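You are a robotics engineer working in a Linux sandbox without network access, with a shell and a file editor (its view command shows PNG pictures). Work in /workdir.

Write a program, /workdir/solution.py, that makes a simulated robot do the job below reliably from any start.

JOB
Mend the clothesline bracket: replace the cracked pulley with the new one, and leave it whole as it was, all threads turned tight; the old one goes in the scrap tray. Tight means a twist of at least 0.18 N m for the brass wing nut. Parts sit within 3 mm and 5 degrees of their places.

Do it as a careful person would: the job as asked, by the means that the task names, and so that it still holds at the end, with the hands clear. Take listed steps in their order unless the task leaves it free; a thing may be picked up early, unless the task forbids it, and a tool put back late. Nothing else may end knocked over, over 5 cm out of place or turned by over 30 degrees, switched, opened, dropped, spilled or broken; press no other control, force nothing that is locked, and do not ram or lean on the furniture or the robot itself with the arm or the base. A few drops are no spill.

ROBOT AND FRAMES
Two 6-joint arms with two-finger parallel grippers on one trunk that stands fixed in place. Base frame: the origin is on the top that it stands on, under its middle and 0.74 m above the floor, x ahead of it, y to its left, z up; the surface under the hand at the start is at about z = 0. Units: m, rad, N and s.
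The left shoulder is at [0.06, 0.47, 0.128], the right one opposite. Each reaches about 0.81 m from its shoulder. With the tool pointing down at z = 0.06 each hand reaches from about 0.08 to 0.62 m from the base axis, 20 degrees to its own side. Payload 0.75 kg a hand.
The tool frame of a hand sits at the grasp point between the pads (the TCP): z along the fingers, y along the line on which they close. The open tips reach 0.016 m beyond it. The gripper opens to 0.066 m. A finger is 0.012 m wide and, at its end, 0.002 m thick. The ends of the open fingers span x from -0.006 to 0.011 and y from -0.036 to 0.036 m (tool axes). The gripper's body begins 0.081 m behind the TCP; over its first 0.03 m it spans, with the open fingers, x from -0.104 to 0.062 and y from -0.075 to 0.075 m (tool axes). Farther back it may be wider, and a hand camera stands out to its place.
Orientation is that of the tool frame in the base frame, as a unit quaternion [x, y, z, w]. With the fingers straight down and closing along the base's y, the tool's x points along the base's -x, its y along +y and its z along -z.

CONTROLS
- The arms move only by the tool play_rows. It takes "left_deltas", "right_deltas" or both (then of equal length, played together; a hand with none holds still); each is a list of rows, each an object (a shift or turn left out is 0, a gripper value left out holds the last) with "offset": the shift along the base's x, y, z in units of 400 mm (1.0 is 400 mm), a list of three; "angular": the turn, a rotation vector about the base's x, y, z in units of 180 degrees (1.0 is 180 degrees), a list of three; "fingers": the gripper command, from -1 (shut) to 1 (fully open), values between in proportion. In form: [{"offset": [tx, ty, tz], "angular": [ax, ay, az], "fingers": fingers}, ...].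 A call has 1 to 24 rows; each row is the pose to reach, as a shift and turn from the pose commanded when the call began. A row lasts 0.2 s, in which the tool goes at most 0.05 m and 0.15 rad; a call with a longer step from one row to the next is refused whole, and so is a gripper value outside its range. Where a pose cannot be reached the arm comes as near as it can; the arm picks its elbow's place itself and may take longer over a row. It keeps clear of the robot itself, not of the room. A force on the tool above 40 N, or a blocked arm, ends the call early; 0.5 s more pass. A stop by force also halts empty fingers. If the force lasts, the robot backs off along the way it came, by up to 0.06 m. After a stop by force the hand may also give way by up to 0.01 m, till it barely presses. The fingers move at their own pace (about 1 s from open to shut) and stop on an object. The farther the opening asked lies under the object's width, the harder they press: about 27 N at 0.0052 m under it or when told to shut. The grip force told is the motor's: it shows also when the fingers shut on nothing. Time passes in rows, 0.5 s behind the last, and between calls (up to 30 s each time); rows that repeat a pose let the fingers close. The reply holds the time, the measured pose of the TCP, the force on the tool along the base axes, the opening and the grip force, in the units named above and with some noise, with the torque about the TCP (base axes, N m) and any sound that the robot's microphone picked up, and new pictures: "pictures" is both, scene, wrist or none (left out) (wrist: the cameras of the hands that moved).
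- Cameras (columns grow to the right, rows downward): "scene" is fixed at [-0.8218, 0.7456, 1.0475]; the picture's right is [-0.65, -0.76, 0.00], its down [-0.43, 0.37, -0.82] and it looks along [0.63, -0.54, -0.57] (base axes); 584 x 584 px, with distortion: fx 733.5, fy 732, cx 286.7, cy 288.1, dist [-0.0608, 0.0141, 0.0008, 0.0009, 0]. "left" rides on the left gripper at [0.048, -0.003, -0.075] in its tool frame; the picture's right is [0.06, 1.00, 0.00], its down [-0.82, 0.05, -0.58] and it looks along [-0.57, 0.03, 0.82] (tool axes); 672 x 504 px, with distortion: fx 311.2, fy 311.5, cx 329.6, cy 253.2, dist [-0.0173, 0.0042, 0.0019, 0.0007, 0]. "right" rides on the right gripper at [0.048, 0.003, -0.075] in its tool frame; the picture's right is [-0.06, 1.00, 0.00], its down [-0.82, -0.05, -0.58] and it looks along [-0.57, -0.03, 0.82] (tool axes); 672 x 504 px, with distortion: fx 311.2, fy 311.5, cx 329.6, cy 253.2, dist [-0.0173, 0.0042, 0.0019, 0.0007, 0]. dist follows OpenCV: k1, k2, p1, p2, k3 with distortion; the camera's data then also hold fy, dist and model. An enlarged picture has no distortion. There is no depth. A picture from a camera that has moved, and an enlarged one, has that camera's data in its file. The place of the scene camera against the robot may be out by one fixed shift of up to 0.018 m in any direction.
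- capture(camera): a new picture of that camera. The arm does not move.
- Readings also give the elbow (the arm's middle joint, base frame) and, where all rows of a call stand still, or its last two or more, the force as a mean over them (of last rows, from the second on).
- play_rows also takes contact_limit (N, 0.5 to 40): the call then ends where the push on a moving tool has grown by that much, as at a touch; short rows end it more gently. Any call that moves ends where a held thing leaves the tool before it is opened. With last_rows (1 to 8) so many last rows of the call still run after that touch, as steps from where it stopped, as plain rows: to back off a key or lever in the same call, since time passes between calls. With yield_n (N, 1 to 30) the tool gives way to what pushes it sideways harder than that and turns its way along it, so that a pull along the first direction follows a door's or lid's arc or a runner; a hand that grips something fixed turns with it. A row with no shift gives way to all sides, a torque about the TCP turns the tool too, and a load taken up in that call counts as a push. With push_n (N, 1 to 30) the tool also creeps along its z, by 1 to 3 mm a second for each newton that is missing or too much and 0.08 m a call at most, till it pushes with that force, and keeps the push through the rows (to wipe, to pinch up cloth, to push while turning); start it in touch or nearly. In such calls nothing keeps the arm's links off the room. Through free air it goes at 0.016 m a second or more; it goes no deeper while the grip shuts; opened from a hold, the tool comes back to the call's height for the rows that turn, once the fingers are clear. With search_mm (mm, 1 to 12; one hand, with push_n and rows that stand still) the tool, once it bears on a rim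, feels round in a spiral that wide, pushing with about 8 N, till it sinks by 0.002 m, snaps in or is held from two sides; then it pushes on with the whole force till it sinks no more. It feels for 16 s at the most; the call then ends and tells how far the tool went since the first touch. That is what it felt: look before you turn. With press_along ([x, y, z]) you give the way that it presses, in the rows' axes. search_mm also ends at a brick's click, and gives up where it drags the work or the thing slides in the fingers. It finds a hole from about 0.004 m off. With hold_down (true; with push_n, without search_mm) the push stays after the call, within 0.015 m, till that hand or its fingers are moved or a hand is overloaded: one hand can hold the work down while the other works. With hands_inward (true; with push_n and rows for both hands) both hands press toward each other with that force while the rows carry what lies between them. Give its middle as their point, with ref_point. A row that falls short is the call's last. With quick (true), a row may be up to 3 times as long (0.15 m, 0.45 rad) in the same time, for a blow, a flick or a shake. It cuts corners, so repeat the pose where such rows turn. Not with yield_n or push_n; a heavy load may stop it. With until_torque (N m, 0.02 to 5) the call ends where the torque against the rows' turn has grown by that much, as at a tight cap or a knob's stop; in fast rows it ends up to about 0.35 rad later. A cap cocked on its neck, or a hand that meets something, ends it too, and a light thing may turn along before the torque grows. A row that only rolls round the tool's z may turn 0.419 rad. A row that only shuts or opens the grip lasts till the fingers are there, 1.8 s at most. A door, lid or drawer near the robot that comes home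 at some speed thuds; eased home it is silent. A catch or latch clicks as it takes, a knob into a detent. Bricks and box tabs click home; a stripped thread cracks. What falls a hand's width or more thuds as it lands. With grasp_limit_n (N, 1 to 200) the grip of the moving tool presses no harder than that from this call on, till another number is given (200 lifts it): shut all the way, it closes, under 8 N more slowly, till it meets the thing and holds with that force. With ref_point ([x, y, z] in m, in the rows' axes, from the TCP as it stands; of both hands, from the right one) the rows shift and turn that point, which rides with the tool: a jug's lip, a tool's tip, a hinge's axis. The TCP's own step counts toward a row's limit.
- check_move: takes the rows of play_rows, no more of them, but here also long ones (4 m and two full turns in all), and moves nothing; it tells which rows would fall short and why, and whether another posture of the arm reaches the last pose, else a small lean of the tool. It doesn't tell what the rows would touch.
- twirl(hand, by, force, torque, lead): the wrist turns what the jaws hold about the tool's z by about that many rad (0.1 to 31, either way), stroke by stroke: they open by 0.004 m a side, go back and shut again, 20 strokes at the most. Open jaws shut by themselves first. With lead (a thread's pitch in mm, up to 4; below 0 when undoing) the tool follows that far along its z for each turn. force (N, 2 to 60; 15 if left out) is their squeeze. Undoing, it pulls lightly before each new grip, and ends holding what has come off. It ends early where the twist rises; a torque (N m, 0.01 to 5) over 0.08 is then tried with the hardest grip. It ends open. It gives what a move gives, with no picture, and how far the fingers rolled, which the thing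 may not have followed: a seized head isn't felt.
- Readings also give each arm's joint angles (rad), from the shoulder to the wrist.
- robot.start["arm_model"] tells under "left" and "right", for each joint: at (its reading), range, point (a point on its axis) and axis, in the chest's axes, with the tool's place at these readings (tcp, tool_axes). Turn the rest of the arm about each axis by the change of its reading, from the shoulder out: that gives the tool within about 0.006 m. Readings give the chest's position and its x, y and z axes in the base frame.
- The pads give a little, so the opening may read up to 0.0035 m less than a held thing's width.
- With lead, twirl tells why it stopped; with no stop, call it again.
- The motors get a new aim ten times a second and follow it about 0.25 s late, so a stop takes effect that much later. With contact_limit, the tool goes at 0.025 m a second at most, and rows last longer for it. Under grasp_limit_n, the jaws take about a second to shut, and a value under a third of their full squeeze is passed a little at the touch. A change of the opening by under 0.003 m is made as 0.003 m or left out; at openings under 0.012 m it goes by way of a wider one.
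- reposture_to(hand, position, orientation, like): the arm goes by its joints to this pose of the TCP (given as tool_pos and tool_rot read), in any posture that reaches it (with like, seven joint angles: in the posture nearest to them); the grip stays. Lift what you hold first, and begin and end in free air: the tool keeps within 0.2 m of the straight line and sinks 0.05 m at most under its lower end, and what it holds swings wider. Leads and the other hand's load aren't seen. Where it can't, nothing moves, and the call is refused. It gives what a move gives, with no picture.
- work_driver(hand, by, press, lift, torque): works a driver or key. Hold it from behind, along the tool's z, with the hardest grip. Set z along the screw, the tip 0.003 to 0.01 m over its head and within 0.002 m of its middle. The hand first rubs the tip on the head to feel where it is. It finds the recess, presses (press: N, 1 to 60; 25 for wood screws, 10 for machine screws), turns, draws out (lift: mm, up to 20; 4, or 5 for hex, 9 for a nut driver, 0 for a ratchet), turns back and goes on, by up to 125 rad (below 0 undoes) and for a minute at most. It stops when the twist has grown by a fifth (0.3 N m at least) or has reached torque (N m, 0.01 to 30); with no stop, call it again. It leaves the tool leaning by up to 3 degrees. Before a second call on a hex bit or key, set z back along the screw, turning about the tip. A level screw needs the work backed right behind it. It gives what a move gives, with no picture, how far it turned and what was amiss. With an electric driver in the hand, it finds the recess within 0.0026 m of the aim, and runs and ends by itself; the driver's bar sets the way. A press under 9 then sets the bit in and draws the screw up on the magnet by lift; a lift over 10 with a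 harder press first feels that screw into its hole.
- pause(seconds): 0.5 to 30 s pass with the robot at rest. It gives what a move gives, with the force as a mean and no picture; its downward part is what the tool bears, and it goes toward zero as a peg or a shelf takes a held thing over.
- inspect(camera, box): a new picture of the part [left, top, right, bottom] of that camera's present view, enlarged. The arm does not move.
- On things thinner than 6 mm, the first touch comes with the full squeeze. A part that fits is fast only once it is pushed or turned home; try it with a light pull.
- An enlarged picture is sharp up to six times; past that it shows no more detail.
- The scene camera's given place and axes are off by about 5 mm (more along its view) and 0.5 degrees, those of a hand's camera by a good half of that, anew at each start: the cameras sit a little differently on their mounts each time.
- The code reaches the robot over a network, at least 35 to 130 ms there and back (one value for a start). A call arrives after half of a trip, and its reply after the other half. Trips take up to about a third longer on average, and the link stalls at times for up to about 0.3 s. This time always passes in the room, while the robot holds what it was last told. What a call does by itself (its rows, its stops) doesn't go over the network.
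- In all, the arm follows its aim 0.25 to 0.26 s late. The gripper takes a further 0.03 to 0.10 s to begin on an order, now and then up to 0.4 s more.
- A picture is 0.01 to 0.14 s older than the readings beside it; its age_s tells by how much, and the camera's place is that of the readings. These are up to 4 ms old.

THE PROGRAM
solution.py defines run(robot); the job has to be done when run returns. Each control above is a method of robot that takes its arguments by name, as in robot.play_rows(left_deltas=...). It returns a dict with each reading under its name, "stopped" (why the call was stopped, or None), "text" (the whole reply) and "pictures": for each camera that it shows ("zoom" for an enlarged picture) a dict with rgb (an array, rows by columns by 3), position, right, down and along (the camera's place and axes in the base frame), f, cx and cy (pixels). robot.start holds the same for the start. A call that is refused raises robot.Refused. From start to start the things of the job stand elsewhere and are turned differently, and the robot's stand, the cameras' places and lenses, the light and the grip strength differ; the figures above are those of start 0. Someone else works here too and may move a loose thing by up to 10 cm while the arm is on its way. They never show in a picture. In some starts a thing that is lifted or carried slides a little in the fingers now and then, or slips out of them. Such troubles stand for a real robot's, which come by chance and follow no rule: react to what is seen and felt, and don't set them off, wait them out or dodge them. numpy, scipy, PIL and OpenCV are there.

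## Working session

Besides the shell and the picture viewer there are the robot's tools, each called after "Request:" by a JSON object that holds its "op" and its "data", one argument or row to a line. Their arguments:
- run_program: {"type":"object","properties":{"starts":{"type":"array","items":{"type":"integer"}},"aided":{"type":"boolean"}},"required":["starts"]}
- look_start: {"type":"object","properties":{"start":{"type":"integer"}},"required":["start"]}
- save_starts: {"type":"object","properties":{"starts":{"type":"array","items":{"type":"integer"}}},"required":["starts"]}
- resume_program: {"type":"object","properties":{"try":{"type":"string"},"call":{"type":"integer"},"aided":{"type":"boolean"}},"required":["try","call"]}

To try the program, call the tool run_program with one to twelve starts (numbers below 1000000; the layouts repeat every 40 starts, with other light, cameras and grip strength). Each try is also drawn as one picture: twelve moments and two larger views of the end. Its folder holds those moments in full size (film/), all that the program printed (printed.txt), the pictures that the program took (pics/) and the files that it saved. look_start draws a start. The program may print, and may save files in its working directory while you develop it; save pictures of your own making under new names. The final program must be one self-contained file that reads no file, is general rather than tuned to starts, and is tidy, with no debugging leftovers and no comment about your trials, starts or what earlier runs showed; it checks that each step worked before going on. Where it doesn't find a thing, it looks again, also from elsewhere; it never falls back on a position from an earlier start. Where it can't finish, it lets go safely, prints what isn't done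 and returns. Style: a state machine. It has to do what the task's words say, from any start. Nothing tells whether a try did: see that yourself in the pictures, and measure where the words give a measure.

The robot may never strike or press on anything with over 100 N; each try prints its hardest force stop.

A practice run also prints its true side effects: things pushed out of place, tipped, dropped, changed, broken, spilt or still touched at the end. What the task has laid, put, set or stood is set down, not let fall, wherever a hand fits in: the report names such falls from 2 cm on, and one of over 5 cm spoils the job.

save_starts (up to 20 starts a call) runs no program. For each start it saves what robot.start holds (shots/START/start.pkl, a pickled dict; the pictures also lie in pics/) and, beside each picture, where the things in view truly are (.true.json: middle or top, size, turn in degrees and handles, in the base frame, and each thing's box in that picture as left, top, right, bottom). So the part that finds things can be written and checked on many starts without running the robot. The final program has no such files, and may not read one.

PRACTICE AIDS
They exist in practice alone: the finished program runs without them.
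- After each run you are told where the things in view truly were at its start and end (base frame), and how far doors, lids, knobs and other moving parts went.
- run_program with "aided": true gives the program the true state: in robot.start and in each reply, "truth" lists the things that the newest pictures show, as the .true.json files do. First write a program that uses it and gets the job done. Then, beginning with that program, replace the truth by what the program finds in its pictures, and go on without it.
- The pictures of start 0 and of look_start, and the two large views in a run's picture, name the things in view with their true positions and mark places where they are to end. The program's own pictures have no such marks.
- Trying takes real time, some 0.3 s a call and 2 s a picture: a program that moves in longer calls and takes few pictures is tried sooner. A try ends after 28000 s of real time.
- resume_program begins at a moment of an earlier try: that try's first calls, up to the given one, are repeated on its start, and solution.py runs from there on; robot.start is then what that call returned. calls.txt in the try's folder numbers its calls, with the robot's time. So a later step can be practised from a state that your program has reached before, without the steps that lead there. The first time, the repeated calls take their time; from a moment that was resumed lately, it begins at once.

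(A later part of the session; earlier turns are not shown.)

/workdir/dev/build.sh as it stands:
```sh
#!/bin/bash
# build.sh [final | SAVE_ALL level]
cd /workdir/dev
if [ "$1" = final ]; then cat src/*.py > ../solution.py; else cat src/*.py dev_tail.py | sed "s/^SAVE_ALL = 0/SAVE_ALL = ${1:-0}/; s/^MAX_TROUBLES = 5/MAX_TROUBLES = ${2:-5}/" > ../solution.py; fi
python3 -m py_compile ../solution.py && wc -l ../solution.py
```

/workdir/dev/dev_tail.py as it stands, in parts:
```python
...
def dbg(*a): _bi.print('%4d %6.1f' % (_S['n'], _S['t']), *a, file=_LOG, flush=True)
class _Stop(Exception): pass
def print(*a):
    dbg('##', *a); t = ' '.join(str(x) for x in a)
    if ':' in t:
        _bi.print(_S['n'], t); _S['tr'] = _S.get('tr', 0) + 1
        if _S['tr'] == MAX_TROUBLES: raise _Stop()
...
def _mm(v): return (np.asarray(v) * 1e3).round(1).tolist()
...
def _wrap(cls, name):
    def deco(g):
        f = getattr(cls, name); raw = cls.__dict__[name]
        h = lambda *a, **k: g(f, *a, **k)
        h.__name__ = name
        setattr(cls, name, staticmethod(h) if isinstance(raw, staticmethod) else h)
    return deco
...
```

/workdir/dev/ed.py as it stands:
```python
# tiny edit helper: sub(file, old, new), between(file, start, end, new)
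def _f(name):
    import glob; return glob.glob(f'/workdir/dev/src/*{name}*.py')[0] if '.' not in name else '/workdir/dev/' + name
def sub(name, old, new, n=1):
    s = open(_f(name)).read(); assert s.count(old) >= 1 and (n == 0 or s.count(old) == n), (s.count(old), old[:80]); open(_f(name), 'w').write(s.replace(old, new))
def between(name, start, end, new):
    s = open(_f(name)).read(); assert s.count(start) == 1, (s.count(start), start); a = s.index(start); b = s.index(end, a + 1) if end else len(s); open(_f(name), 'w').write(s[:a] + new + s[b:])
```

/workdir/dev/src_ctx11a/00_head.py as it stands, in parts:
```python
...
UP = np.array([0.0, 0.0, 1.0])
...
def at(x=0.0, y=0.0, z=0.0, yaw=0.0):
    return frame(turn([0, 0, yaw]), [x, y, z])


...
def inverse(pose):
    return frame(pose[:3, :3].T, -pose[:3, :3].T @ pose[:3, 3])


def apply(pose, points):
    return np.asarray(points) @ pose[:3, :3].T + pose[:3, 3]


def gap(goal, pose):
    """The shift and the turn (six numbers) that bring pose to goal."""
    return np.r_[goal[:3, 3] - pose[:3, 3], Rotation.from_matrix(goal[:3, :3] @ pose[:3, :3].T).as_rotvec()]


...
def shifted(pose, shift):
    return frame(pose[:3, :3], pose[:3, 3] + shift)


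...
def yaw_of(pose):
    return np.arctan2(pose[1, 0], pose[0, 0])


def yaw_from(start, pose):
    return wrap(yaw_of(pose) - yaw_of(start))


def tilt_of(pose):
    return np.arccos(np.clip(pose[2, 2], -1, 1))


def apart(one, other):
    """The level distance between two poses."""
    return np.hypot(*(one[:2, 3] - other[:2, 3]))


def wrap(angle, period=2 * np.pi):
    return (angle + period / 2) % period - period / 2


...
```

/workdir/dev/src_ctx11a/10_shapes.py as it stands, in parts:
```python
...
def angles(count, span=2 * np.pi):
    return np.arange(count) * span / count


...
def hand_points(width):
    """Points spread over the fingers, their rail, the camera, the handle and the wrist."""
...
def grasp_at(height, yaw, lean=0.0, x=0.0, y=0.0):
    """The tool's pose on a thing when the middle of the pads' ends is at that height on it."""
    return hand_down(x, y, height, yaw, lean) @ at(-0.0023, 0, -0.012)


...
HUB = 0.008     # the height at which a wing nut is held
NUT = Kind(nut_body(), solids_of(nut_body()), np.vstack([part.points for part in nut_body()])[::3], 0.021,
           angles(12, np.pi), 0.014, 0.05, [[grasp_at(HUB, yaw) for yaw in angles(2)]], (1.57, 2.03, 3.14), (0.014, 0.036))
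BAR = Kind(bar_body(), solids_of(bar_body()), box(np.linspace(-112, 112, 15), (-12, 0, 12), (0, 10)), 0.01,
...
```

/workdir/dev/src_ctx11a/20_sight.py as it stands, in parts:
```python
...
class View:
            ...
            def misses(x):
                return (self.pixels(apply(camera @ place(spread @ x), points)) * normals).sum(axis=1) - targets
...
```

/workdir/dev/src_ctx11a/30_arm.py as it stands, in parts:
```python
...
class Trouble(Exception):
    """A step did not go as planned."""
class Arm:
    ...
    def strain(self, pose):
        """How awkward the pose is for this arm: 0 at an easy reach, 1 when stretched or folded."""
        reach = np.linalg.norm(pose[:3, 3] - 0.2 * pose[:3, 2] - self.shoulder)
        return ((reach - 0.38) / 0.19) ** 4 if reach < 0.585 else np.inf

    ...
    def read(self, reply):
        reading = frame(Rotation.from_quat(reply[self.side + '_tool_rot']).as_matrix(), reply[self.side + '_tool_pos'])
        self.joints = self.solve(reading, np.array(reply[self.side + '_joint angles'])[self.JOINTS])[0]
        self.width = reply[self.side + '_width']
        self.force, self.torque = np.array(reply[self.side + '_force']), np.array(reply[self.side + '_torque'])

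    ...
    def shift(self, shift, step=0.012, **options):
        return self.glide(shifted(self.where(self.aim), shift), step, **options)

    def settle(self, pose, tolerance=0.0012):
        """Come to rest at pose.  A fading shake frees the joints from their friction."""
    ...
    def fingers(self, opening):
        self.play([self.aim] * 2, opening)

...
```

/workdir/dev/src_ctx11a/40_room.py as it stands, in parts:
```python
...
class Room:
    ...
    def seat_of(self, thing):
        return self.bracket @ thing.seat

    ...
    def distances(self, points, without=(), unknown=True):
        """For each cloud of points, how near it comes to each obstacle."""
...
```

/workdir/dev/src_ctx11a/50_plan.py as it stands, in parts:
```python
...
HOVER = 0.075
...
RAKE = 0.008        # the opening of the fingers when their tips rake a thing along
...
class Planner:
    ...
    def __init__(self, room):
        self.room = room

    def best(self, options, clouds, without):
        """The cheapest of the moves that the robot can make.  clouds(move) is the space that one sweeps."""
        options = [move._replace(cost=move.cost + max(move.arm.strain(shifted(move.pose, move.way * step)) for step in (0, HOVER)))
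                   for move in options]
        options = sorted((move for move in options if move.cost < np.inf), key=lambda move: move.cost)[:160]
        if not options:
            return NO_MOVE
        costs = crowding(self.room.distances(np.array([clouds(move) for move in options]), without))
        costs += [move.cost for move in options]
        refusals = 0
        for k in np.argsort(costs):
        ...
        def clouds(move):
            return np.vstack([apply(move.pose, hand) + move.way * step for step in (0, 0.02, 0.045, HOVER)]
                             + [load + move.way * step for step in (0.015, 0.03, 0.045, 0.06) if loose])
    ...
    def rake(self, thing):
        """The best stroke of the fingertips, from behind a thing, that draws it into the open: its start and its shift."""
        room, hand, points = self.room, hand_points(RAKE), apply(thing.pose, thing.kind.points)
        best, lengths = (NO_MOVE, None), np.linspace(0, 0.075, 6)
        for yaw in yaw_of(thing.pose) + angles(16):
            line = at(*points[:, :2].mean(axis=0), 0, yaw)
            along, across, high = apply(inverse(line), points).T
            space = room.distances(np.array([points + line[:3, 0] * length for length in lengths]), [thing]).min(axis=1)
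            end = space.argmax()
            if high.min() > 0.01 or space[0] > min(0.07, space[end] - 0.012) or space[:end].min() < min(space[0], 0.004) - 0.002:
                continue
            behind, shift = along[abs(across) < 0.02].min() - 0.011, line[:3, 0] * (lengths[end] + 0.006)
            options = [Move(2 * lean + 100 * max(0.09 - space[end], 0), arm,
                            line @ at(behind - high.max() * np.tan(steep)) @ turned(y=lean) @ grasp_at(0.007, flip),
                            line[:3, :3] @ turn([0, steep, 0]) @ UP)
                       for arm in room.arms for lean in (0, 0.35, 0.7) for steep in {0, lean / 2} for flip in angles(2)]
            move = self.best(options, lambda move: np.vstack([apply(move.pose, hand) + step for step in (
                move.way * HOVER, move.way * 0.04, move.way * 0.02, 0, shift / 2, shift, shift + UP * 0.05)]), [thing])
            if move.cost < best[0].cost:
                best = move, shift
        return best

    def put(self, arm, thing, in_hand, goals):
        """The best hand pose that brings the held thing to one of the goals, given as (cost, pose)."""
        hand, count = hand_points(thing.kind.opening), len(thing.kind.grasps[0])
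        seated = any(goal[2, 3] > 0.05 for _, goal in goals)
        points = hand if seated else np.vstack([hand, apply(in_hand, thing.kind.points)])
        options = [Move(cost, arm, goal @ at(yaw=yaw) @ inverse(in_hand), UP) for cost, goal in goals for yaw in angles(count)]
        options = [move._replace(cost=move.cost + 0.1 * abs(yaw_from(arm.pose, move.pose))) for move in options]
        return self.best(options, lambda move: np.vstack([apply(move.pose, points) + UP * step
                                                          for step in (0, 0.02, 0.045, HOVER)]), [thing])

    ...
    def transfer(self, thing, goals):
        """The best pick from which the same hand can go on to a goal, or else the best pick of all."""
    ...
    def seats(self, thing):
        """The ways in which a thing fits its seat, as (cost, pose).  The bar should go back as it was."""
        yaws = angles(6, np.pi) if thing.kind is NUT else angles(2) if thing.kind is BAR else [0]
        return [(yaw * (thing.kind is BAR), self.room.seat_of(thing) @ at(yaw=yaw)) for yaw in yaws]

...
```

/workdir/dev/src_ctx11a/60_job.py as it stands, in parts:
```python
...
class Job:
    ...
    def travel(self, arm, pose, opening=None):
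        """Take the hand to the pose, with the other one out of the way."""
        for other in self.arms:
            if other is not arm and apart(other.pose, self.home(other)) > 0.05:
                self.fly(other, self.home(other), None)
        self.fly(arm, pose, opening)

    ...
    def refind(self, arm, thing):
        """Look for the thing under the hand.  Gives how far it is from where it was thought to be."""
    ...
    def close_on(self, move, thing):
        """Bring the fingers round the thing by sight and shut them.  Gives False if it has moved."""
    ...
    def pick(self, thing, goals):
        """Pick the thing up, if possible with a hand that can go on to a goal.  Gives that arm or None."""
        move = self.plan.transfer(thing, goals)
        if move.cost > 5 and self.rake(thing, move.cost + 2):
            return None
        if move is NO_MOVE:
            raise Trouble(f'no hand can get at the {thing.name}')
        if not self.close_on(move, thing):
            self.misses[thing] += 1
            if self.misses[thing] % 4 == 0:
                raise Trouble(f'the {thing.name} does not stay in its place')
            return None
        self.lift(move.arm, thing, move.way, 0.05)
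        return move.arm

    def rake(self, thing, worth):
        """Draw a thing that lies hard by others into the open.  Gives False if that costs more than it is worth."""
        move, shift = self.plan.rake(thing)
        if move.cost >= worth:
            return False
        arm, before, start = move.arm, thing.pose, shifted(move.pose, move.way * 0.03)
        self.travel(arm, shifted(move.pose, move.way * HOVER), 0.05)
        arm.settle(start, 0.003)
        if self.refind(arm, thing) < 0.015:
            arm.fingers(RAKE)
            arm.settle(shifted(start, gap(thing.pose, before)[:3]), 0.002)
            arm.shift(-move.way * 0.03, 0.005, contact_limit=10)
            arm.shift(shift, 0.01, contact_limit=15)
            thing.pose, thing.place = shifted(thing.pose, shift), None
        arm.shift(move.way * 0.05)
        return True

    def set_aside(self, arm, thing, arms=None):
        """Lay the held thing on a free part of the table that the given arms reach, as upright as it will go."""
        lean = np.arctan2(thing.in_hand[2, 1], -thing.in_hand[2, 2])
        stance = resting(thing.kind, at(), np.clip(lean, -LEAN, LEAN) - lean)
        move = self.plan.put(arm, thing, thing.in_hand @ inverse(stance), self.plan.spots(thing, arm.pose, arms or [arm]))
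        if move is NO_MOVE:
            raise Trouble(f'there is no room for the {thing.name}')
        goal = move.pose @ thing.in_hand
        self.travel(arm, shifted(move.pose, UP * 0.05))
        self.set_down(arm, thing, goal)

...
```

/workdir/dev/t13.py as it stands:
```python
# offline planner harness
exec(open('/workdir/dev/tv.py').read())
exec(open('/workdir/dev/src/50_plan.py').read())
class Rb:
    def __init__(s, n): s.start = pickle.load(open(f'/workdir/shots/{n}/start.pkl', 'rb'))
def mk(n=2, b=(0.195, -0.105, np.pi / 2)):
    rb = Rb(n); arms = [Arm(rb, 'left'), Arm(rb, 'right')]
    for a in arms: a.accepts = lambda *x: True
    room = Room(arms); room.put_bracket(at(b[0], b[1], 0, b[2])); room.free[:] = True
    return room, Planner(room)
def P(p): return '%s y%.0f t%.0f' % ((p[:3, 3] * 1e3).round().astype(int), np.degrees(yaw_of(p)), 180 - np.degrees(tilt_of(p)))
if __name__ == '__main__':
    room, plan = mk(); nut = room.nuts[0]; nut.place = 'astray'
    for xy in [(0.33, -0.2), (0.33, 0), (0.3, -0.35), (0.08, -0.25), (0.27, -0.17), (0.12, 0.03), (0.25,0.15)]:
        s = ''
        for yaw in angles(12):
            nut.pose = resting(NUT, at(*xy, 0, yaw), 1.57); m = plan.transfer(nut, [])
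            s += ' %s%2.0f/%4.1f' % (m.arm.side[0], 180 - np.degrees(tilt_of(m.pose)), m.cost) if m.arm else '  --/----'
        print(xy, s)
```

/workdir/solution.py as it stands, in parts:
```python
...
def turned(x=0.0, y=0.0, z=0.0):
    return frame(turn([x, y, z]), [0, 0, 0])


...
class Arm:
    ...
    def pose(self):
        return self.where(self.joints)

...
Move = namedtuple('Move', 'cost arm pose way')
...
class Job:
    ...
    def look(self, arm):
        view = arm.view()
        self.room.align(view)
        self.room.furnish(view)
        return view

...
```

```bash
cd /workdir/dev; python3 - <<'E'
from ed import sub, between
sub('shapes', """           angles(12, np.pi), 0.014, 0.05, [[grasp_at(HUB, yaw) for yaw in angles(2)]], (1.57, 2.03, 3.14), (0.014, 0.036))""",
"""           angles(12, np.pi), 0.014, 0.05, [[grasp_at(HUB, yaw, lean) for yaw in angles(2)] for lean in (0, -0.35, -0.6)],
           (1.57, 2.03, 3.14), (0.014, 0.036))""")
sub('plan', """        self.room = room

    def best(self, options, clouds, without):
        \"\"\"The cheapest of the moves that the robot can make.  clouds(move) is the space that one sweeps.\"\"\"
        options = [move._replace(cost=move.cost + max(move.arm.strain(shifted(move.pose, move.way * step)) for step in (0, HOVER)))
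                   for move in options]
""", """        self.room = room
        self.in_vain = []       # the hand's poses that have not got hold of the present thing

    def effort(self, move):
        \"\"\"What a move costs for being awkward, or for having failed already.\"\"\"
        failures = sum(np.linalg.norm(gap(move.pose, pose) * np.repeat([1, 0.03], 3)) < 0.007 for pose in self.in_vain)
        return 3 * failures + max(move.arm.strain(shifted(move.pose, move.way * step)) for step in (0, HOVER))

    def best(self, options, clouds, without):
        \"\"\"The cheapest of the moves that the robot can make.  clouds(move) is the space that one sweeps.\"\"\"
        options = [move._replace(cost=move.cost + self.effort(move)) for move in options]
""")
sub('plan', """for steep in {0, lean / 2} for flip""", """for steep in {0, lean / 2, lean} for flip""")
sub('plan', """            move = self.best(options, lambda move: np.vstack([apply(move.pose, hand) + step for step in (
                move.way * HOVER, move.way * 0.04, move.way * 0.02, 0, shift / 2, shift, shift + UP * 0.05)]), [thing])
            if move.cost < best[0].cost:
                best = move, shift
        return best
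""", """            move = self.best(options, lambda move: np.vstack([apply(move.pose, hand) + step for step in (
                *np.outer(np.arange(0, 0.1, 0.015), move.way), shift / 2, shift, shift + UP * 0.05)]), [thing])
            if move.cost < best[0].cost:
                best = move, shift
        return best

    def open_height(self, move, opening):
        \"\"\"How far back along the move's way the fingers have room to stand so far apart.\"\"\"
        hand, heights = apply(move.pose, hand_points(opening)), np.arange(0.03, 0.13, 0.01)
        space = self.room.distances(np.array([hand + move.way * height for height in heights]), self.room.things, False)
        return max(heights[space.min(axis=1) < 0.006] + 0.01, default=heights[0])
""")
sub('plan', """        options = [move._replace(cost=move.cost + 0.1 * abs(yaw_from(arm.pose, move.pose))) for move in options]
""", """        leaning = 8 * (np.pi - tilt_of(in_hand)) * (seated and thing.kind is NUT)
        options = [move._replace(cost=move.cost + leaning + 0.1 * abs(yaw_from(arm.pose, move.pose))) for move in options]
""")
sub('job', """        if not self.close_on(move, thing):
            self.misses[thing] += 1
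            if self.misses[thing] % 4 == 0:
                raise Trouble(f'the {thing.name} does not stay in its place')
            return None
""", """        self.plan.in_vain.append(move.pose)
        if not self.close_on(move, thing):
            self.misses[thing] += 1
            if self.misses[thing] % 4 == 0:
                raise Trouble(f'the {thing.name} does not stay in its place')
            return None
        self.plan.in_vain.clear()
""")
between('job', """        arm, before, start = move.arm, thing.pose""", """    def set_aside(self""", """        self.plan.in_vain.append(move.pose)
        arm, before, height = move.arm, thing.pose, self.plan.open_height(move, 0.05)
        start = shifted(move.pose, move.way * height)
        self.travel(arm, shifted(move.pose, move.way * max(height, HOVER)), 0.05)
        arm.settle(start, 0.003)
        if self.refind(arm, thing) < 0.015:
            arm.fingers(RAKE)
            arm.settle(shifted(start, gap(thing.pose, before)[:3]), 0.002)
            arm.shift(-move.way * height, 0.005, contact_limit=10)
            arm.shift(shift, 0.01, contact_limit=15)
            thing.pose, thing.place = shifted(thing.pose, shift), None
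        arm.shift(move.way * 0.05)
        return True

""")
E
cat > t29.py <<'E'
exec(open('/workdir/dev/t13.py').read().split("if __name__")[0])
import multiprocessing as mp
def case(k):
    room, plan = mk(); rng = np.random.default_rng(k)
    room.old.place = None; room.new.place = 'seat'; room.new.pose = room.seat_of(room.new)
    nut = room.nuts[0]; nut.place = 'table'; room.nuts[1].place = 'seat'
    while True:
        nut.pose = room.bracket @ at(rng.uniform(-.12, .12), rng.choice([-1, 1]) * rng.uniform(.02, .085), 0, rng.choice([0, np.pi / 2, rng.uniform(0, 7)]))
        if room.distances(apply(nut.pose, NUT.points)[None], [nut], False).min() > 0.002: break
    if k == 0: nut.pose = at(0.1533, -0.0335, 0, np.radians(178))
    m = plan.transfer(nut, plan.seats(nut)); rel = inverse(room.bracket) @ nut.pose
    s = '%5.0f %5.0f %4.0f | ' % (rel[0, 3] * 1e3, rel[1, 3] * 1e3, abs(np.degrees(wrap(yaw_of(rel), np.pi))))
    s += '%s lean %2.0f way %2.0f cost %4.1f' % (m.arm.side[0], 180 - np.degrees(tilt_of(m.pose)), np.degrees(np.arccos(m.way[2])), m.cost) if m.arm else 'none' + ' ' * 22
    if m.cost > 5:
        m, d = plan.rake(nut)
        s += ' | rake lean %2.0f way %2.0f cost %4.1f h %.2f' % (180 - np.degrees(tilt_of(m.pose)), np.degrees(np.arccos(m.way[2])), m.cost, plan.open_height(m, 0.05)) if m.arm else ' | none'
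    return abs(rel[1, 3]), s
with mp.Pool(2) as p: R = p.map(case, range(60))
for r in [R[0]] + sorted(R[1:]): print(r[1])
E
time python3 t29.py
```

```text
   71    42   88 | r lean 20 way 20 cost  2.9
   37   -21    0 | none                       | none
   -2    24    0 | none                       | none
   49    24   90 | r lean 34 way 34 cost  7.1 | none
  -67   -25   90 | r lean 34 way 34 cost  5.3 | none
  -32    26    0 | none                       | none
  -63    26   90 | r lean 34 way 34 cost  4.8
   16    26   90 | r lean 34 way 34 cost  5.1 | none
   21    28   29 | none                       | none
   47   -28    0 | none                       | rake lean 40 way 20 cost 19.9 h 0.09
  -53   -28   90 | r lean 34 way 34 cost  4.7
  109    28   28 | none                       | none
   47   -28   90 | r lean 34 way 34 cost  5.2 | none
    0   -29   90 | r lean 34 way 34 cost  4.5
    3    29   20 | none                       | none
  -60    32   72 | r lean 34 way 34 cost 11.6 | rake lean 40 way  0 cost 31.1 h 0.10
  -81    34    0 | none                       | rake lean 40 way 20 cost 13.1 h 0.07
   80    34   88 | r lean 20 way 20 cost  4.6
  -46    36   84 | r lean 34 way 34 cost  3.1
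  106    37    0 | none                       | rake lean 40 way  0 cost 41.5 h 0.11
   97   -38    0 | none                       | rake lean 40 way 20 cost  9.4 h 0.04
  -19   -38   24 | none                       | rake lean 40 way 20 cost  9.9 h 0.03
  -24   -38   33 | none                       | rake lean 40 way 20 cost 13.7 h 0.04
  -42   -41   44 | none                       | rake lean 40 way 20 cost  9.2 h 0.07
   46    42   18 | none                       | rake lean 40 way  0 cost 11.2 h 0.07
    9    44   90 | r lean 20 way 20 cost  1.7
  -82    45   90 | r lean 20 way 20 cost  3.4
  -33    45   90 | r lean 20 way 20 cost  2.3
  -91    46    0 | none                       | rake lean 40 way 20 cost  5.5 h 0.05
   58    50   42 | none                       | rake lean 40 way  0 cost  6.7 h 0.06
  -27   -53   90 | r lean 20 way 20 cost  1.1
   73   -53   65 | r lean 20 way  0 cost  3.6
 -108    54   90 | r lean 20 way 20 cost 12.2 | rake lean 40 way  0 cost 14.9 h 0.09
   28   -54   90 | r lean 20 way 20 cost  1.3
   69    56   30 | none                       | rake lean 20 way  0 cost  8.6 h 0.03
   83   -56    0 | none                       | rake lean 40 way 20 cost  4.2 h 0.03
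  -41    57   90 | r lean 20 way  0 cost  0.7
  -89    59   90 | r lean 20 way  0 cost  4.0
   89    59    0 | none                       | rake lean 20 way 10 cost 13.1 h 0.03
   97   -64    0 | none                       | rake lean 20 way  0 cost  2.8 h 0.03
   79    66   90 | r lean  0 way  0 cost  1.3
   67   -66   90 | r lean  0 way  0 cost  2.3
   -3   -67    0 | none                       | rake lean 20 way  0 cost  1.0 h 0.03
   18    70   90 | r lean  0 way  0 cost  0.7
   84   -70   13 | r lean  0 way  0 cost 21.1 | rake lean 20 way  0 cost  1.7 h 0.03
   30    70   90 | r lean  0 way  0 cost  1.1
  -99   -72    0 | r lean  0 way  0 cost  9.6 | rake lean 20 way  0 cost  2.4 h 0.04
   88    73   75 | r lean  0 way  0 cost  1.4
  -57   -73    0 | r lean  0 way  0 cost 10.9 | rake lean 20 way  0 cost  0.7 h 0.03
  -95   -73   90 | r lean  0 way  0 cost  2.1
  109   -74    0 | r lean  0 way  0 cost 15.4 | rake lean 20 way 10 cost  2.6 h 0.05
   44    75   90 | r lean  0 way  0 cost  0.6
   66    76   90 | r lean  0 way  0 cost  0.5
   -4   -77    1 | r lean 20 way 20 cost 17.5 | rake lean 20 way  0 cost  0.8 h 0.03
  -77   -78   90 | r lean  0 way  0 cost  1.3
  -14   -79   90 | r lean  0 way  0 cost  0.2
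  -39    81   90 | r lean  0 way  0 cost  0.0
   55   -81   24 | r lean  0 way  0 cost  3.4
  106    83   90 | r lean  0 way  0 cost  1.5
   54   -84    0 | r lean  0 way  0 cost  5.2 | rake lean 20 way  0 cost  0.9 h 0.03
real	0m37.340s
user	1m11.556s
sys	0m2.112s
```

```bash
cd /workdir/dev; python3 - <<'E'
from ed import sub, between
sub('plan', """for steep in {0, lean / 2, lean} for flip""", """for steep in {0, lean / 2} for flip""")
sub('plan', """        return [(costs[k], poses[k]) for k in np.argsort(costs)[:6 * len(yaws) + 4] if costs[k] < np.inf]
""", """        # With its wings across the bracket, a wing nut is taken by fingers that stay out of the bracket's way.
        return [(costs[k] + 0.5 * (thing.kind is NUT) * abs(np.cos(yaw_from(room.bracket, poses[k]))), poses[k])
                for k in np.argsort(costs)[:6 * len(yaws) + 4] if costs[k] < np.inf]
""")
E
cat > dev_push.py <<'E'


# ---- dev: push the wing nut hard by the bracket, and leave the rest to the program
_R = np.random.default_rng(); _D = dict(rounds=0, pushed=False, k=int(_R.integers(2)))
def _push(job, nut):
    room, hand = job.room, hand_points(RAKE)
    rel = inverse(room.bracket) @ nut.pose; side = np.sign(rel[1, 3])
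    across = abs(np.sin(yaw_of(rel))) > 0.7
    for _ in range(12):
        goal = room.bracket @ at(np.clip(rel[0, 3] + _R.uniform(-.015, .015), -.095, .095), side * (_R.uniform(.032, .06) if across else _R.uniform(.042, .065)))
        d = (goal[:3, 3] - nut.pose[:3, 3]) * [1, 1, 0]; n = np.linalg.norm(d)
        line = at(*nut.pose[:2, 3], 0, np.arctan2(d[1], d[0])); shift = d / n * (n + 0.03 - 0.013)
        options = [Move(lean, arm, line @ at(-0.03) @ turned(y=-lean) @ grasp_at(0.007, flip), UP) for arm in room.arms for lean in (0.2, 0.45, 0.7) for flip in angles(2)]
        move = job.plan.best(options, lambda m: np.vstack([apply(m.pose, hand) + s for s in (UP * HOVER, UP * 0.03, 0, shift / 2, shift)]), [nut])
        if move.cost < 8: break
    else: return dbg('## NO PUSH')
    arm = move.arm
    job.travel(arm, shifted(move.pose, UP * HOVER), 0.05); job.look(arm); arm.fingers(RAKE)
    arm.settle(shifted(move.pose, UP * 0.03), 0.002); arm.shift(-0.03 * UP, 0.005, contact_limit=10)
    arm.shift(shift, 0.01, contact_limit=15); arm.shift(-shift / np.linalg.norm(shift) * 0.035, 0.01); arm.shift(UP * 0.07)
    nut.pose, nut.place = shifted(nut.pose, d), None
    dbg('## PUSHED to', _mm((inverse(room.bracket) @ nut.pose)[:2, 3]), 'across' if across else 'along')
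@_wrap(Planner, 'spots')
def _(f, s, th, near, arms):
    r = f(s, th, near, arms); along = _R.random() < 0.4
    return [(c + 1.5 * along * abs(np.sin(yaw_from(s.room.bracket, p))), p) for c, p in r]
@_wrap(Job, 'decide')
def _(f, s):
    nut = s.thing = s.room.nuts[_D['k']]
    if _S['n'] > 560: raise _Stop()
    if nut.place is None: state = s.find
    elif nut.place == 'astray': state = s.lay_aside
    elif nut.place == 'seat':
        _D['rounds'] += 1; _D['pushed'] = False; state = s.unscrew
        if _D['rounds'] > 5 or _S['n'] > 480: raise _Stop()
    elif not _D['pushed']:
        _D['pushed'] = True; _push(s, nut); return s.decide
    else: state = s.mount
    dbg('##', state.__name__, _mm((inverse(s.room.bracket) @ nut.pose)[:3, 3]), 'yaw %.0f' % np.degrees(wrap(yaw_from(s.room.bracket, nut.pose), np.pi)))
    return state
E
grep -n '_wrap' dev_tail.py | head -3; sed -n '/^def _wrap/,+5p' dev_tail.py; ./build.sh 1 6; cat dev_push.py >> ../solution.py; python3 -m py_compile ../solution.py
```

```text
51:def _wrap(cls, name):
58:@_wrap(Arm, 'view')
61:@_wrap(View, 'fit')
def _wrap(cls, name):
    def deco(g):
        f = getattr(cls, name); raw = cls.__dict__[name]
        h = lambda *a, **k: g(f, *a, **k)
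        h.__name__ = name
        setattr(cls, name, staticmethod(h) if isinstance(raw, staticmethod) else h)
1831 ../solution.py
```

Request:
{"op": "run_program", "data": {
  "starts": [28,8,12,13,15,22,23,24,25,26,1,20],
  "aided": true
}}

```text
start 28: the program ran to its end; ended at 1050 s after 534 calls; force stops 0; side effects: none; picture: runs/049_start28/film.png
truly, at the start (base frame, m): pulley middle [0.195, -0.015, 0.068], turned -90.0 degrees; pulley middle [0.316, -0.228, 0.009], turned 140.0 degrees; pulley middle [0.195, -0.195, 0.068], turned -90.0 degrees; keeper bar middle [0.195, -0.105, 0.083], turned -90.0 degrees; brass wing nut middle [0.195, -0.015, 0.099], turned -90.0 degrees; brass wing nut middle [0.195, -0.195, 0.099], turned -90.0 degrees; cracked pulley middle [0.195, -0.105, 0.068], turned -90.0 degrees; scrap tray top [0.23, 0.195, 0.004], turned -86.0 degrees; leaflet middle [0.54, -0.093, 0.133], turned -78.0 degrees; scrap tray middle [0.23, 0.195, 0.014], turned -86.0 degrees
truly, at the end (base frame, m): pulley middle [0.195, -0.015, 0.068], turned -90.0 degrees; pulley middle [0.316, -0.228, 0.009], turned 140.0 degrees; pulley middle [0.195, -0.195, 0.068], turned -90.0 degrees; keeper bar middle [0.195, -0.105, 0.083], turned -90.0 degrees; brass wing nut middle [0.195, -0.015, 0.105], turned -91.0 degrees; brass wing nut middle [0.195, -0.195, 0.099], turned -90.0 degrees; cracked pulley middle [0.195, -0.105, 0.068], turned -90.0 degrees; scrap tray top [0.23, 0.195, 0.004], turned -86.0 degrees; scrap tray middle [0.23, 0.195, 0.014], turned -86.0 degrees; leaflet middle [0.54, -0.093, 0.133], turned -78.0 degrees
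272 lay_aside: the fingers missed the wing nut (opening 0.0125)
calls 534 time 1049.3

start 8: the program ran to its end; ended at 1178 s after 575 calls; force stops 1, the hardest at 54 N; side effects: none; picture: runs/049_start8/film.png
truly, at the start (base frame, m): pulley middle [0.195, -0.015, 0.068], turned -90.0 degrees; pulley middle [0.068, -0.257, 0.009], turned 135.0 degrees; pulley middle [0.195, -0.195, 0.068], turned -90.0 degrees; keeper bar middle [0.195, -0.105, 0.083], turned -90.0 degrees; brass wing nut middle [0.195, -0.015, 0.099], turned -90.0 degrees; brass wing nut middle [0.195, -0.195, 0.099], turned -90.0 degrees; cracked pulley middle [0.195, -0.105, 0.068], turned -90.0 degrees; scrap tray top [0.23, 0.195, 0.004], turned -86.0 degrees; leaflet middle [0.432, -0.155, 0.133], turned -69.0 degrees; scrap tray middle [0.23, 0.195, 0.014], turned -86.0 degrees
truly, at the end (base frame, m): pulley middle [0.195, -0.015, 0.068], turned -90.0 degrees; pulley middle [0.068, -0.257, 0.009], turned 135.0 degrees; pulley middle [0.195, -0.195, 0.068], turned -90.0 degrees; keeper bar middle [0.195, -0.105, 0.083], turned -90.0 degrees; brass wing nut middle [0.195, -0.015, 0.099], turned -89.0 degrees; brass wing nut middle [0.079, -0.107, 0.011], turned -92.0 degrees; cracked pulley middle [0.195, -0.105, 0.068], turned -90.0 degrees; scrap tray top [0.23, 0.195, 0.004], turned -86.0 degrees; scrap tray middle [0.23, 0.195, 0.014], turned -86.0 degrees; leaflet middle [0.432, -0.155, 0.133], turned -69.0 degrees
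313 unscrew: the right arm fell short: stopped in row 13 (right hand): the held thing left the tool; the commanded pose is now the measured one
480 mount: the right hand bears on something
503 mount: the right arm fell short: stopped in row 3 (right hand): the force on the tool passed its limit at 54 N (the readings are from after the stop); the commanded pose is now the measured one
561 mount: the wing nut does not go on
calls 575 time 1177.4

start 12: the program ran to its end; ended at 1105 s after 567 calls; force stops 0; side effects: none; picture: runs/049_start12/film.png
truly, at the start (base frame, m): pulley middle [0.295, -0.015, 0.068], turned -90.0 degrees; pulley middle [0.263, -0.407, 0.009], turned -49.0 degrees; pulley middle [0.295, -0.195, 0.068], turned -90.0 degrees; keeper bar middle [0.295, -0.105, 0.083], turned -90.0 degrees; brass wing nut middle [0.295, -0.015, 0.099], turned -90.0 degrees; brass wing nut middle [0.295, -0.195, 0.099], turned -90.0 degrees; cracked pulley middle [0.295, -0.105, 0.068], turned -90.0 degrees; scrap tray top [0.33, 0.195, 0.004], turned -86.0 degrees; scrap tray middle [0.33, 0.195, 0.014], turned -86.0 degrees; leaflet middle [0.593, -0.068, 0.133], turned -82.0 degrees
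truly, at the end (base frame, m): pulley middle [0.295, -0.015, 0.068], turned -90.0 degrees; pulley middle [0.263, -0.407, 0.009], turned -49.0 degrees; pulley middle [0.295, -0.195, 0.068], turned -90.0 degrees; keeper bar middle [0.295, -0.105, 0.083], turned -90.0 degrees; brass wing nut middle [0.109, -0.092, 0.011], turned 7.0 degrees; brass wing nut middle [0.295, -0.195, 0.099], turned -90.0 degrees; cracked pulley middle [0.295, -0.105, 0.068], turned -90.0 degrees; scrap tray top [0.33, 0.195, 0.004], turned -86.0 degrees; scrap tray middle [0.33, 0.195, 0.014], turned -86.0 degrees
406 mount: the wing nut is not where it was
455 mount: the fingers missed the wing nut (opening 0.0000)
533 lay_aside: the wing nut is not where it was
565 lay_aside: the fingers missed the wing nut (opening 0.0000)
calls 567 time 1105.0

start 13: the program ran to its end; ended at 890 s after 487 calls; force stops 0; side effects: none; picture: runs/049_start13/film.png
truly, at the start (base frame, m): pulley middle [0.155, 0.015, 0.068], turned 90.0 degrees; pulley middle [0.01, 0.338, 0.009], turned 63.0 degrees; pulley middle [0.155, 0.195, 0.068], turned 90.0 degrees; keeper bar middle [0.155, 0.105, 0.083], turned 90.0 degrees; brass wing nut middle [0.155, 0.015, 0.099], turned 90.0 degrees; brass wing nut middle [0.155, 0.195, 0.099], turned 90.0 degrees; cracked pulley middle [0.155, 0.105, 0.068], turned 90.0 degrees; scrap tray top [0.173, 0.037, 0.004], turned -14.0 degrees; scrap tray middle [0.173, 0.037, 0.014], turned -14.0 degrees
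truly, at the end (base frame, m): pulley middle [0.155, 0.015, 0.068], turned 90.0 degrees; pulley middle [0.01, 0.338, 0.009], turned 63.0 degrees; pulley middle [0.154, 0.195, 0.068], turned 91.0 degrees; keeper bar middle [0.155, 0.105, 0.083], turned 90.0 degrees; brass wing nut middle [0.155, 0.015, 0.099], turned 90.0 degrees; brass wing nut middle [0.155, 0.195, 0.105], turned -90.0 degrees; cracked pulley middle [0.155, 0.105, 0.068], turned 90.0 degrees; scrap tray top [0.173, 0.037, 0.004], turned -14.0 degrees; scrap tray middle [0.173, 0.037, 0.014], turned -14.0 degrees; leaflet middle [-0.219, 0.027, 0.133], turned 78.0 degrees
366 unscrew: the left arm fell short: stopped in row 15 (left hand): the held thing left the tool; the commanded pose is now the measured one
380 unscrew: the left arm fell short: stopped in row 11 (left hand): the held thing left the tool; the commanded pose is now the measured one
calls 487 time 890.0

start 15: the program ran to its end; ended at 874 s after 436 calls; force stops 0; side effects: none; picture: runs/049_start15/film.png
truly, at the start (base frame, m): pulley middle [0.205, 0.015, 0.068], turned 90.0 degrees; pulley middle [0.16, 0.034, 0.009], turned -82.0 degrees; pulley middle [0.205, 0.195, 0.068], turned 90.0 degrees; keeper bar middle [0.205, 0.105, 0.083], turned 90.0 degrees; brass wing nut middle [0.205, 0.015, 0.099], turned 90.0 degrees; brass wing nut middle [0.205, 0.195, 0.099], turned 90.0 degrees; cracked pulley middle [0.205, 0.105, 0.068], turned 90.0 degrees; scrap tray middle [0.17, -0.195, 0.014], turned 94.0 degrees
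truly, at the end (base frame, m): pulley middle [0.205, 0.015, 0.068], turned 90.0 degrees; pulley middle [0.16, 0.034, 0.009], turned -82.0 degrees; pulley middle [0.205, 0.195, 0.068], turned 90.0 degrees; keeper bar middle [0.205, 0.105, 0.083], turned 90.0 degrees; brass wing nut middle [0.084, 0.101, 0.011], turned -110.0 degrees; brass wing nut middle [0.205, 0.195, 0.099], turned 90.0 degrees; cracked pulley middle [0.205, 0.105, 0.068], turned 90.0 degrees; scrap tray top [0.17, -0.195, 0.004], turned 94.0 degrees; leaflet middle [-0.202, 0.014, 0.133], turned 90.0 degrees; scrap tray middle [0.17, -0.195, 0.014], turned 94.0 degrees
201 unscrew: the wing nut slipped in the fingers
222 decide: the left arm fell short: out of reach
298 unscrew: the left arm fell short: stopped in row 15 (left hand): the held thing left the tool; the commanded pose is now the measured one
315 unscrew: the left arm fell short: stopped in row 14 (left hand): the held thing left the tool; the commanded pose is now the measured one
428 mount: the wing nut does not go on
436 recover: the wing nut slipped in the fingers
calls 436 time 874.2

start 22: the program ran to its end; ended at 1056 s after 565 calls; force stops 0; side effects: none; picture: runs/049_start22/film.png
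truly, at the start (base frame, m): pulley middle [0.155, -0.035, 0.068], turned 90.0 degrees; pulley middle [0.236, 0.277, 0.009], turned 1.0 degrees; pulley middle [0.155, 0.145, 0.068], turned 90.0 degrees; keeper bar middle [0.155, 0.055, 0.083], turned 90.0 degrees; brass wing nut middle [0.155, -0.035, 0.099], turned 90.0 degrees; brass wing nut middle [0.155, 0.145, 0.099], turned 90.0 degrees; cracked pulley middle [0.155, 0.055, 0.068], turned 90.0 degrees; scrap tray middle [0.134, 0.027, 0.014], turned 16.0 degrees
truly, at the end (base frame, m): pulley middle [0.154, -0.035, 0.068], turned 90.0 degrees; pulley middle [0.236, 0.277, 0.009], turned 1.0 degrees; pulley middle [0.155, 0.145, 0.068], turned 90.0 degrees; keeper bar middle [0.155, 0.055, 0.083], turned 90.0 degrees; brass wing nut middle [0.155, -0.035, 0.105], turned -90.0 degrees; brass wing nut middle [0.155, 0.145, 0.099], turned 90.0 degrees; cracked pulley middle [0.155, 0.055, 0.068], turned 90.0 degrees; scrap tray top [0.134, 0.027, 0.004], turned 16.0 degrees; scrap tray middle [0.134, 0.027, 0.014], turned 16.0 degrees; leaflet middle [-0.195, 0.121, 0.133], turned 92.0 degrees
418 lay_aside: no hand can get at the wing nut
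calls 565 time 1055.4

start 23: the program ran to its end; ended at 998 s after 541 calls; force stops 0; side effects: none; picture: runs/049_start23/film.png
truly, at the start (base frame, m): pulley middle [0.195, 0.085, 0.068], turned -90.0 degrees; pulley middle [0.045, -0.121, 0.009], turned 91.0 degrees; pulley middle [0.195, -0.095, 0.068], turned -90.0 degrees; keeper bar middle [0.195, -0.005, 0.083], turned -90.0 degrees; brass wing nut middle [0.195, 0.085, 0.099], turned -90.0 degrees; brass wing nut middle [0.195, -0.095, 0.099], turned -90.0 degrees; cracked pulley middle [0.195, -0.005, 0.068], turned -90.0 degrees; scrap tray top [0.17, -0.019, 0.004], turned 34.0 degrees; leaflet middle [0.435, 0.138, 0.133], turned -88.0 degrees; scrap tray middle [0.17, -0.019, 0.014], turned 34.0 degrees
truly, at the end (base frame, m): pulley middle [0.195, 0.085, 0.068], turned -90.0 degrees; pulley middle [0.045, -0.121, 0.009], turned 91.0 degrees; pulley middle [0.195, -0.095, 0.068], turned -90.0 degrees; keeper bar middle [0.195, -0.005, 0.083], turned -90.0 degrees; brass wing nut middle [0.195, 0.085, 0.099], turned -90.0 degrees; brass wing nut middle [0.195, -0.095, 0.105], turned -90.0 degrees; cracked pulley middle [0.195, -0.005, 0.068], turned -90.0 degrees; scrap tray top [0.17, -0.019, 0.004], turned 34.0 degrees; scrap tray middle [0.17, -0.019, 0.014], turned 34.0 degrees; leaflet middle [0.435, 0.138, 0.133], turned -88.0 degrees
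calls 541 time 997.7

start 24: the program ran to its end; ended at 783 s after 341 calls; force stops 0; side effects: none; picture: runs/049_start24/film.png
truly, at the start (base frame, m): pulley middle [0.295, 0.085, 0.068], turned -90.0 degrees; pulley middle [0.184, -0.207, 0.009], turned -145.0 degrees; pulley middle [0.295, -0.095, 0.068], turned -90.0 degrees; keeper bar middle [0.295, -0.005, 0.083], turned -90.0 degrees; brass wing nut middle [0.295, 0.085, 0.099], turned -90.0 degrees; brass wing nut middle [0.295, -0.095, 0.099], turned -90.0 degrees; cracked pulley middle [0.295, -0.005, 0.068], turned -90.0 degrees; scrap tray top [0.204, -0.002, 0.004], turned 154.0 degrees; scrap tray middle [0.204, -0.002, 0.014], turned 154.0 degrees; leaflet middle [0.538, -0.091, 0.133], turned -80.0 degrees
truly, at the end (base frame, m): pulley middle [0.295, 0.085, 0.068], turned -90.0 degrees; pulley middle [0.184, -0.207, 0.009], turned -145.0 degrees; pulley middle [0.295, -0.095, 0.068], turned -90.0 degrees; keeper bar middle [0.295, -0.005, 0.083], turned -90.0 degrees; brass wing nut middle [0.328, -0.166, 0.011], turned 168.0 degrees; cracked pulley middle [0.295, -0.005, 0.068], turned -90.0 degrees; scrap tray top [0.204, -0.002, 0.004], turned 154.0 degrees; leaflet middle [0.538, -0.091, 0.133], turned -80.0 degrees; scrap tray middle [0.204, -0.002, 0.014], turned 154.0 degrees
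271 mount: no hand can get at the wing nut
285 mount: no hand can get at the wing nut
299 mount: no hand can get at the wing nut
313 mount: no hand can get at the wing nut
327 mount: no hand can get at the wing nut
341 mount: no hand can get at the wing nut
calls 341 time 782.8

start 25: the program ran to its end; ended at 1114 s after 529 calls; force stops 0; side effects: none; picture: runs/049_start25/film.png
truly, at the start (base frame, m): pulley middle [0.145, -0.065, 0.068], turned -90.0 degrees; pulley middle [-0.08, -0.122, 0.009], turned 19.0 degrees; pulley middle [0.145, -0.245, 0.068], turned -90.0 degrees; keeper bar middle [0.145, -0.155, 0.083], turned -90.0 degrees; brass wing nut middle [0.145, -0.065, 0.099], turned -90.0 degrees; brass wing nut middle [0.145, -0.245, 0.099], turned -90.0 degrees; cracked pulley middle [0.145, -0.155, 0.068], turned -90.0 degrees; scrap tray top [0.18, 0.145, 0.004], turned -86.0 degrees; leaflet middle [0.454, -0.245, 0.133], turned -103.0 degrees
truly, at the end (base frame, m): pulley middle [0.144, -0.065, 0.068], turned -91.0 degrees; pulley middle [-0.08, -0.122, 0.009], turned 19.0 degrees; pulley middle [0.145, -0.245, 0.068], turned -90.0 degrees; keeper bar middle [0.145, -0.155, 0.083], turned -90.0 degrees; brass wing nut middle [0.145, -0.065, 0.105], turned -91.0 degrees; cracked pulley middle [0.145, -0.155, 0.068], turned -90.0 degrees; scrap tray top [0.18, 0.145, 0.004], turned -86.0 degrees; scrap tray middle [0.18, 0.145, 0.014], turned -86.0 degrees; leaflet middle [0.454, -0.245, 0.133], turned -103.0 degrees
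calls 529 time 1114.2

start 26: the program ran to its end; ended at 1107 s after 578 calls; force stops 0; side effects: none; picture: runs/049_start26/film.png
truly, at the start (base frame, m): pulley middle [0.105, -0.035, 0.068], turned 90.0 degrees; pulley middle [0.228, 0.064, 0.009], turned -143.0 degrees; pulley middle [0.105, 0.145, 0.068], turned 90.0 degrees; keeper bar middle [0.105, 0.055, 0.083], turned 90.0 degrees; brass wing nut middle [0.105, -0.035, 0.099], turned 90.0 degrees; brass wing nut middle [0.105, 0.145, 0.099], turned 90.0 degrees; cracked pulley middle [0.105, 0.055, 0.068], turned 90.0 degrees; scrap tray top [0.07, -0.245, 0.004], turned 94.0 degrees; scrap tray middle [0.07, -0.245, 0.014], turned 94.0 degrees
truly, at the end (base frame, m): pulley middle [0.105, -0.035, 0.068], turned 90.0 degrees; pulley middle [0.252, 0.152, 0.009], turned -141.0 degrees; pulley middle [0.105, 0.145, 0.068], turned 90.0 degrees; keeper bar middle [0.105, 0.055, 0.083], turned 90.0 degrees; brass wing nut middle [0.324, 0.09, 0.011], turned 111.0 degrees; brass wing nut middle [0.105, 0.145, 0.099], turned 90.0 degrees; cracked pulley middle [0.105, 0.055, 0.068], turned 90.0 degrees; scrap tray top [0.07, -0.245, 0.004], turned 94.0 degrees; scrap tray middle [0.07, -0.245, 0.014], turned 94.0 degrees
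365 lay_aside: the fingers missed the wing nut (opening 0.0123)
calls 578 time 1107.4

start 1: the program ran to its end; ended at 1002 s after 492 calls; force stops 0; side effects: none; picture: runs/049_start1/film.png
truly, at the start (base frame, m): pulley middle [0.195, -0.015, 0.068], turned -90.0 degrees; pulley middle [0.233, -0.379, 0.009], turned 146.0 degrees; pulley middle [0.195, -0.195, 0.068], turned -90.0 degrees; keeper bar middle [0.195, -0.105, 0.083], turned -90.0 degrees; brass wing nut middle [0.195, -0.015, 0.099], turned -90.0 degrees; brass wing nut middle [0.195, -0.195, 0.099], turned -90.0 degrees; cracked pulley middle [0.195, -0.105, 0.068], turned -90.0 degrees; scrap tray top [0.23, 0.195, 0.004], turned -86.0 degrees; leaflet middle [0.453, -0.192, 0.133], turned -96.0 degrees; scrap tray middle [0.23, 0.195, 0.014], turned -86.0 degrees
truly, at the end (base frame, m): pulley middle [0.195, -0.015, 0.068], turned -90.0 degrees; pulley middle [0.233, -0.379, 0.009], turned 146.0 degrees; pulley middle [0.195, -0.195, 0.068], turned -90.0 degrees; keeper bar middle [0.195, -0.105, 0.083], turned -90.0 degrees; brass wing nut middle [0.195, -0.015, 0.105], turned 90.0 degrees; brass wing nut middle [0.195, -0.195, 0.099], turned -90.0 degrees; cracked pulley middle [0.195, -0.105, 0.068], turned -90.0 degrees; scrap tray top [0.23, 0.195, 0.004], turned -86.0 degrees; scrap tray middle [0.23, 0.195, 0.014], turned -86.0 degrees; leaflet middle [0.453, -0.192, 0.133], turned -96.0 degrees
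308 unscrew: the right arm fell short: stopped in row 14 (right hand): the held thing left the tool; the commanded pose is now the measured one
425 mount: the wing nut does not go on
calls 492 time 1001.4

start 20: the program ran to its end; ended at 898 s after 488 calls; force stops 0; side effects: none; picture: runs/049_start20/film.png
truly, at the start (base frame, m): pulley middle [0.295, -0.015, 0.068], turned -90.0 degrees; pulley middle [0.189, -0.351, 0.009], turned 42.0 degrees; pulley middle [0.295, -0.195, 0.068], turned -90.0 degrees; keeper bar middle [0.295, -0.105, 0.083], turned -90.0 degrees; brass wing nut middle [0.295, -0.015, 0.099], turned -90.0 degrees; brass wing nut middle [0.295, -0.195, 0.099], turned -90.0 degrees; cracked pulley middle [0.295, -0.105, 0.068], turned -90.0 degrees; scrap tray top [0.33, 0.195, 0.004], turned -86.0 degrees; scrap tray middle [0.33, 0.195, 0.014], turned -86.0 degrees; leaflet middle [0.584, -0.013, 0.133], turned -79.0 degrees
truly, at the end (base frame, m): pulley middle [0.295, -0.015, 0.068], turned -90.0 degrees; pulley middle [0.189, -0.351, 0.009], turned 42.0 degrees; pulley middle [0.295, -0.195, 0.068], turned -90.0 degrees; keeper bar middle [0.295, -0.105, 0.083], turned -90.0 degrees; brass wing nut middle [0.295, -0.015, 0.105], turned 90.0 degrees; brass wing nut middle [0.295, -0.195, 0.099], turned -90.0 degrees; cracked pulley middle [0.295, -0.105, 0.068], turned -90.0 degrees; scrap tray top [0.33, 0.195, 0.004], turned -86.0 degrees; scrap tray middle [0.33, 0.195, 0.014], turned -86.0 degrees; leaflet middle [0.584, -0.013, 0.133], turned -79.0 degrees
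calls 488 time 898.3
```

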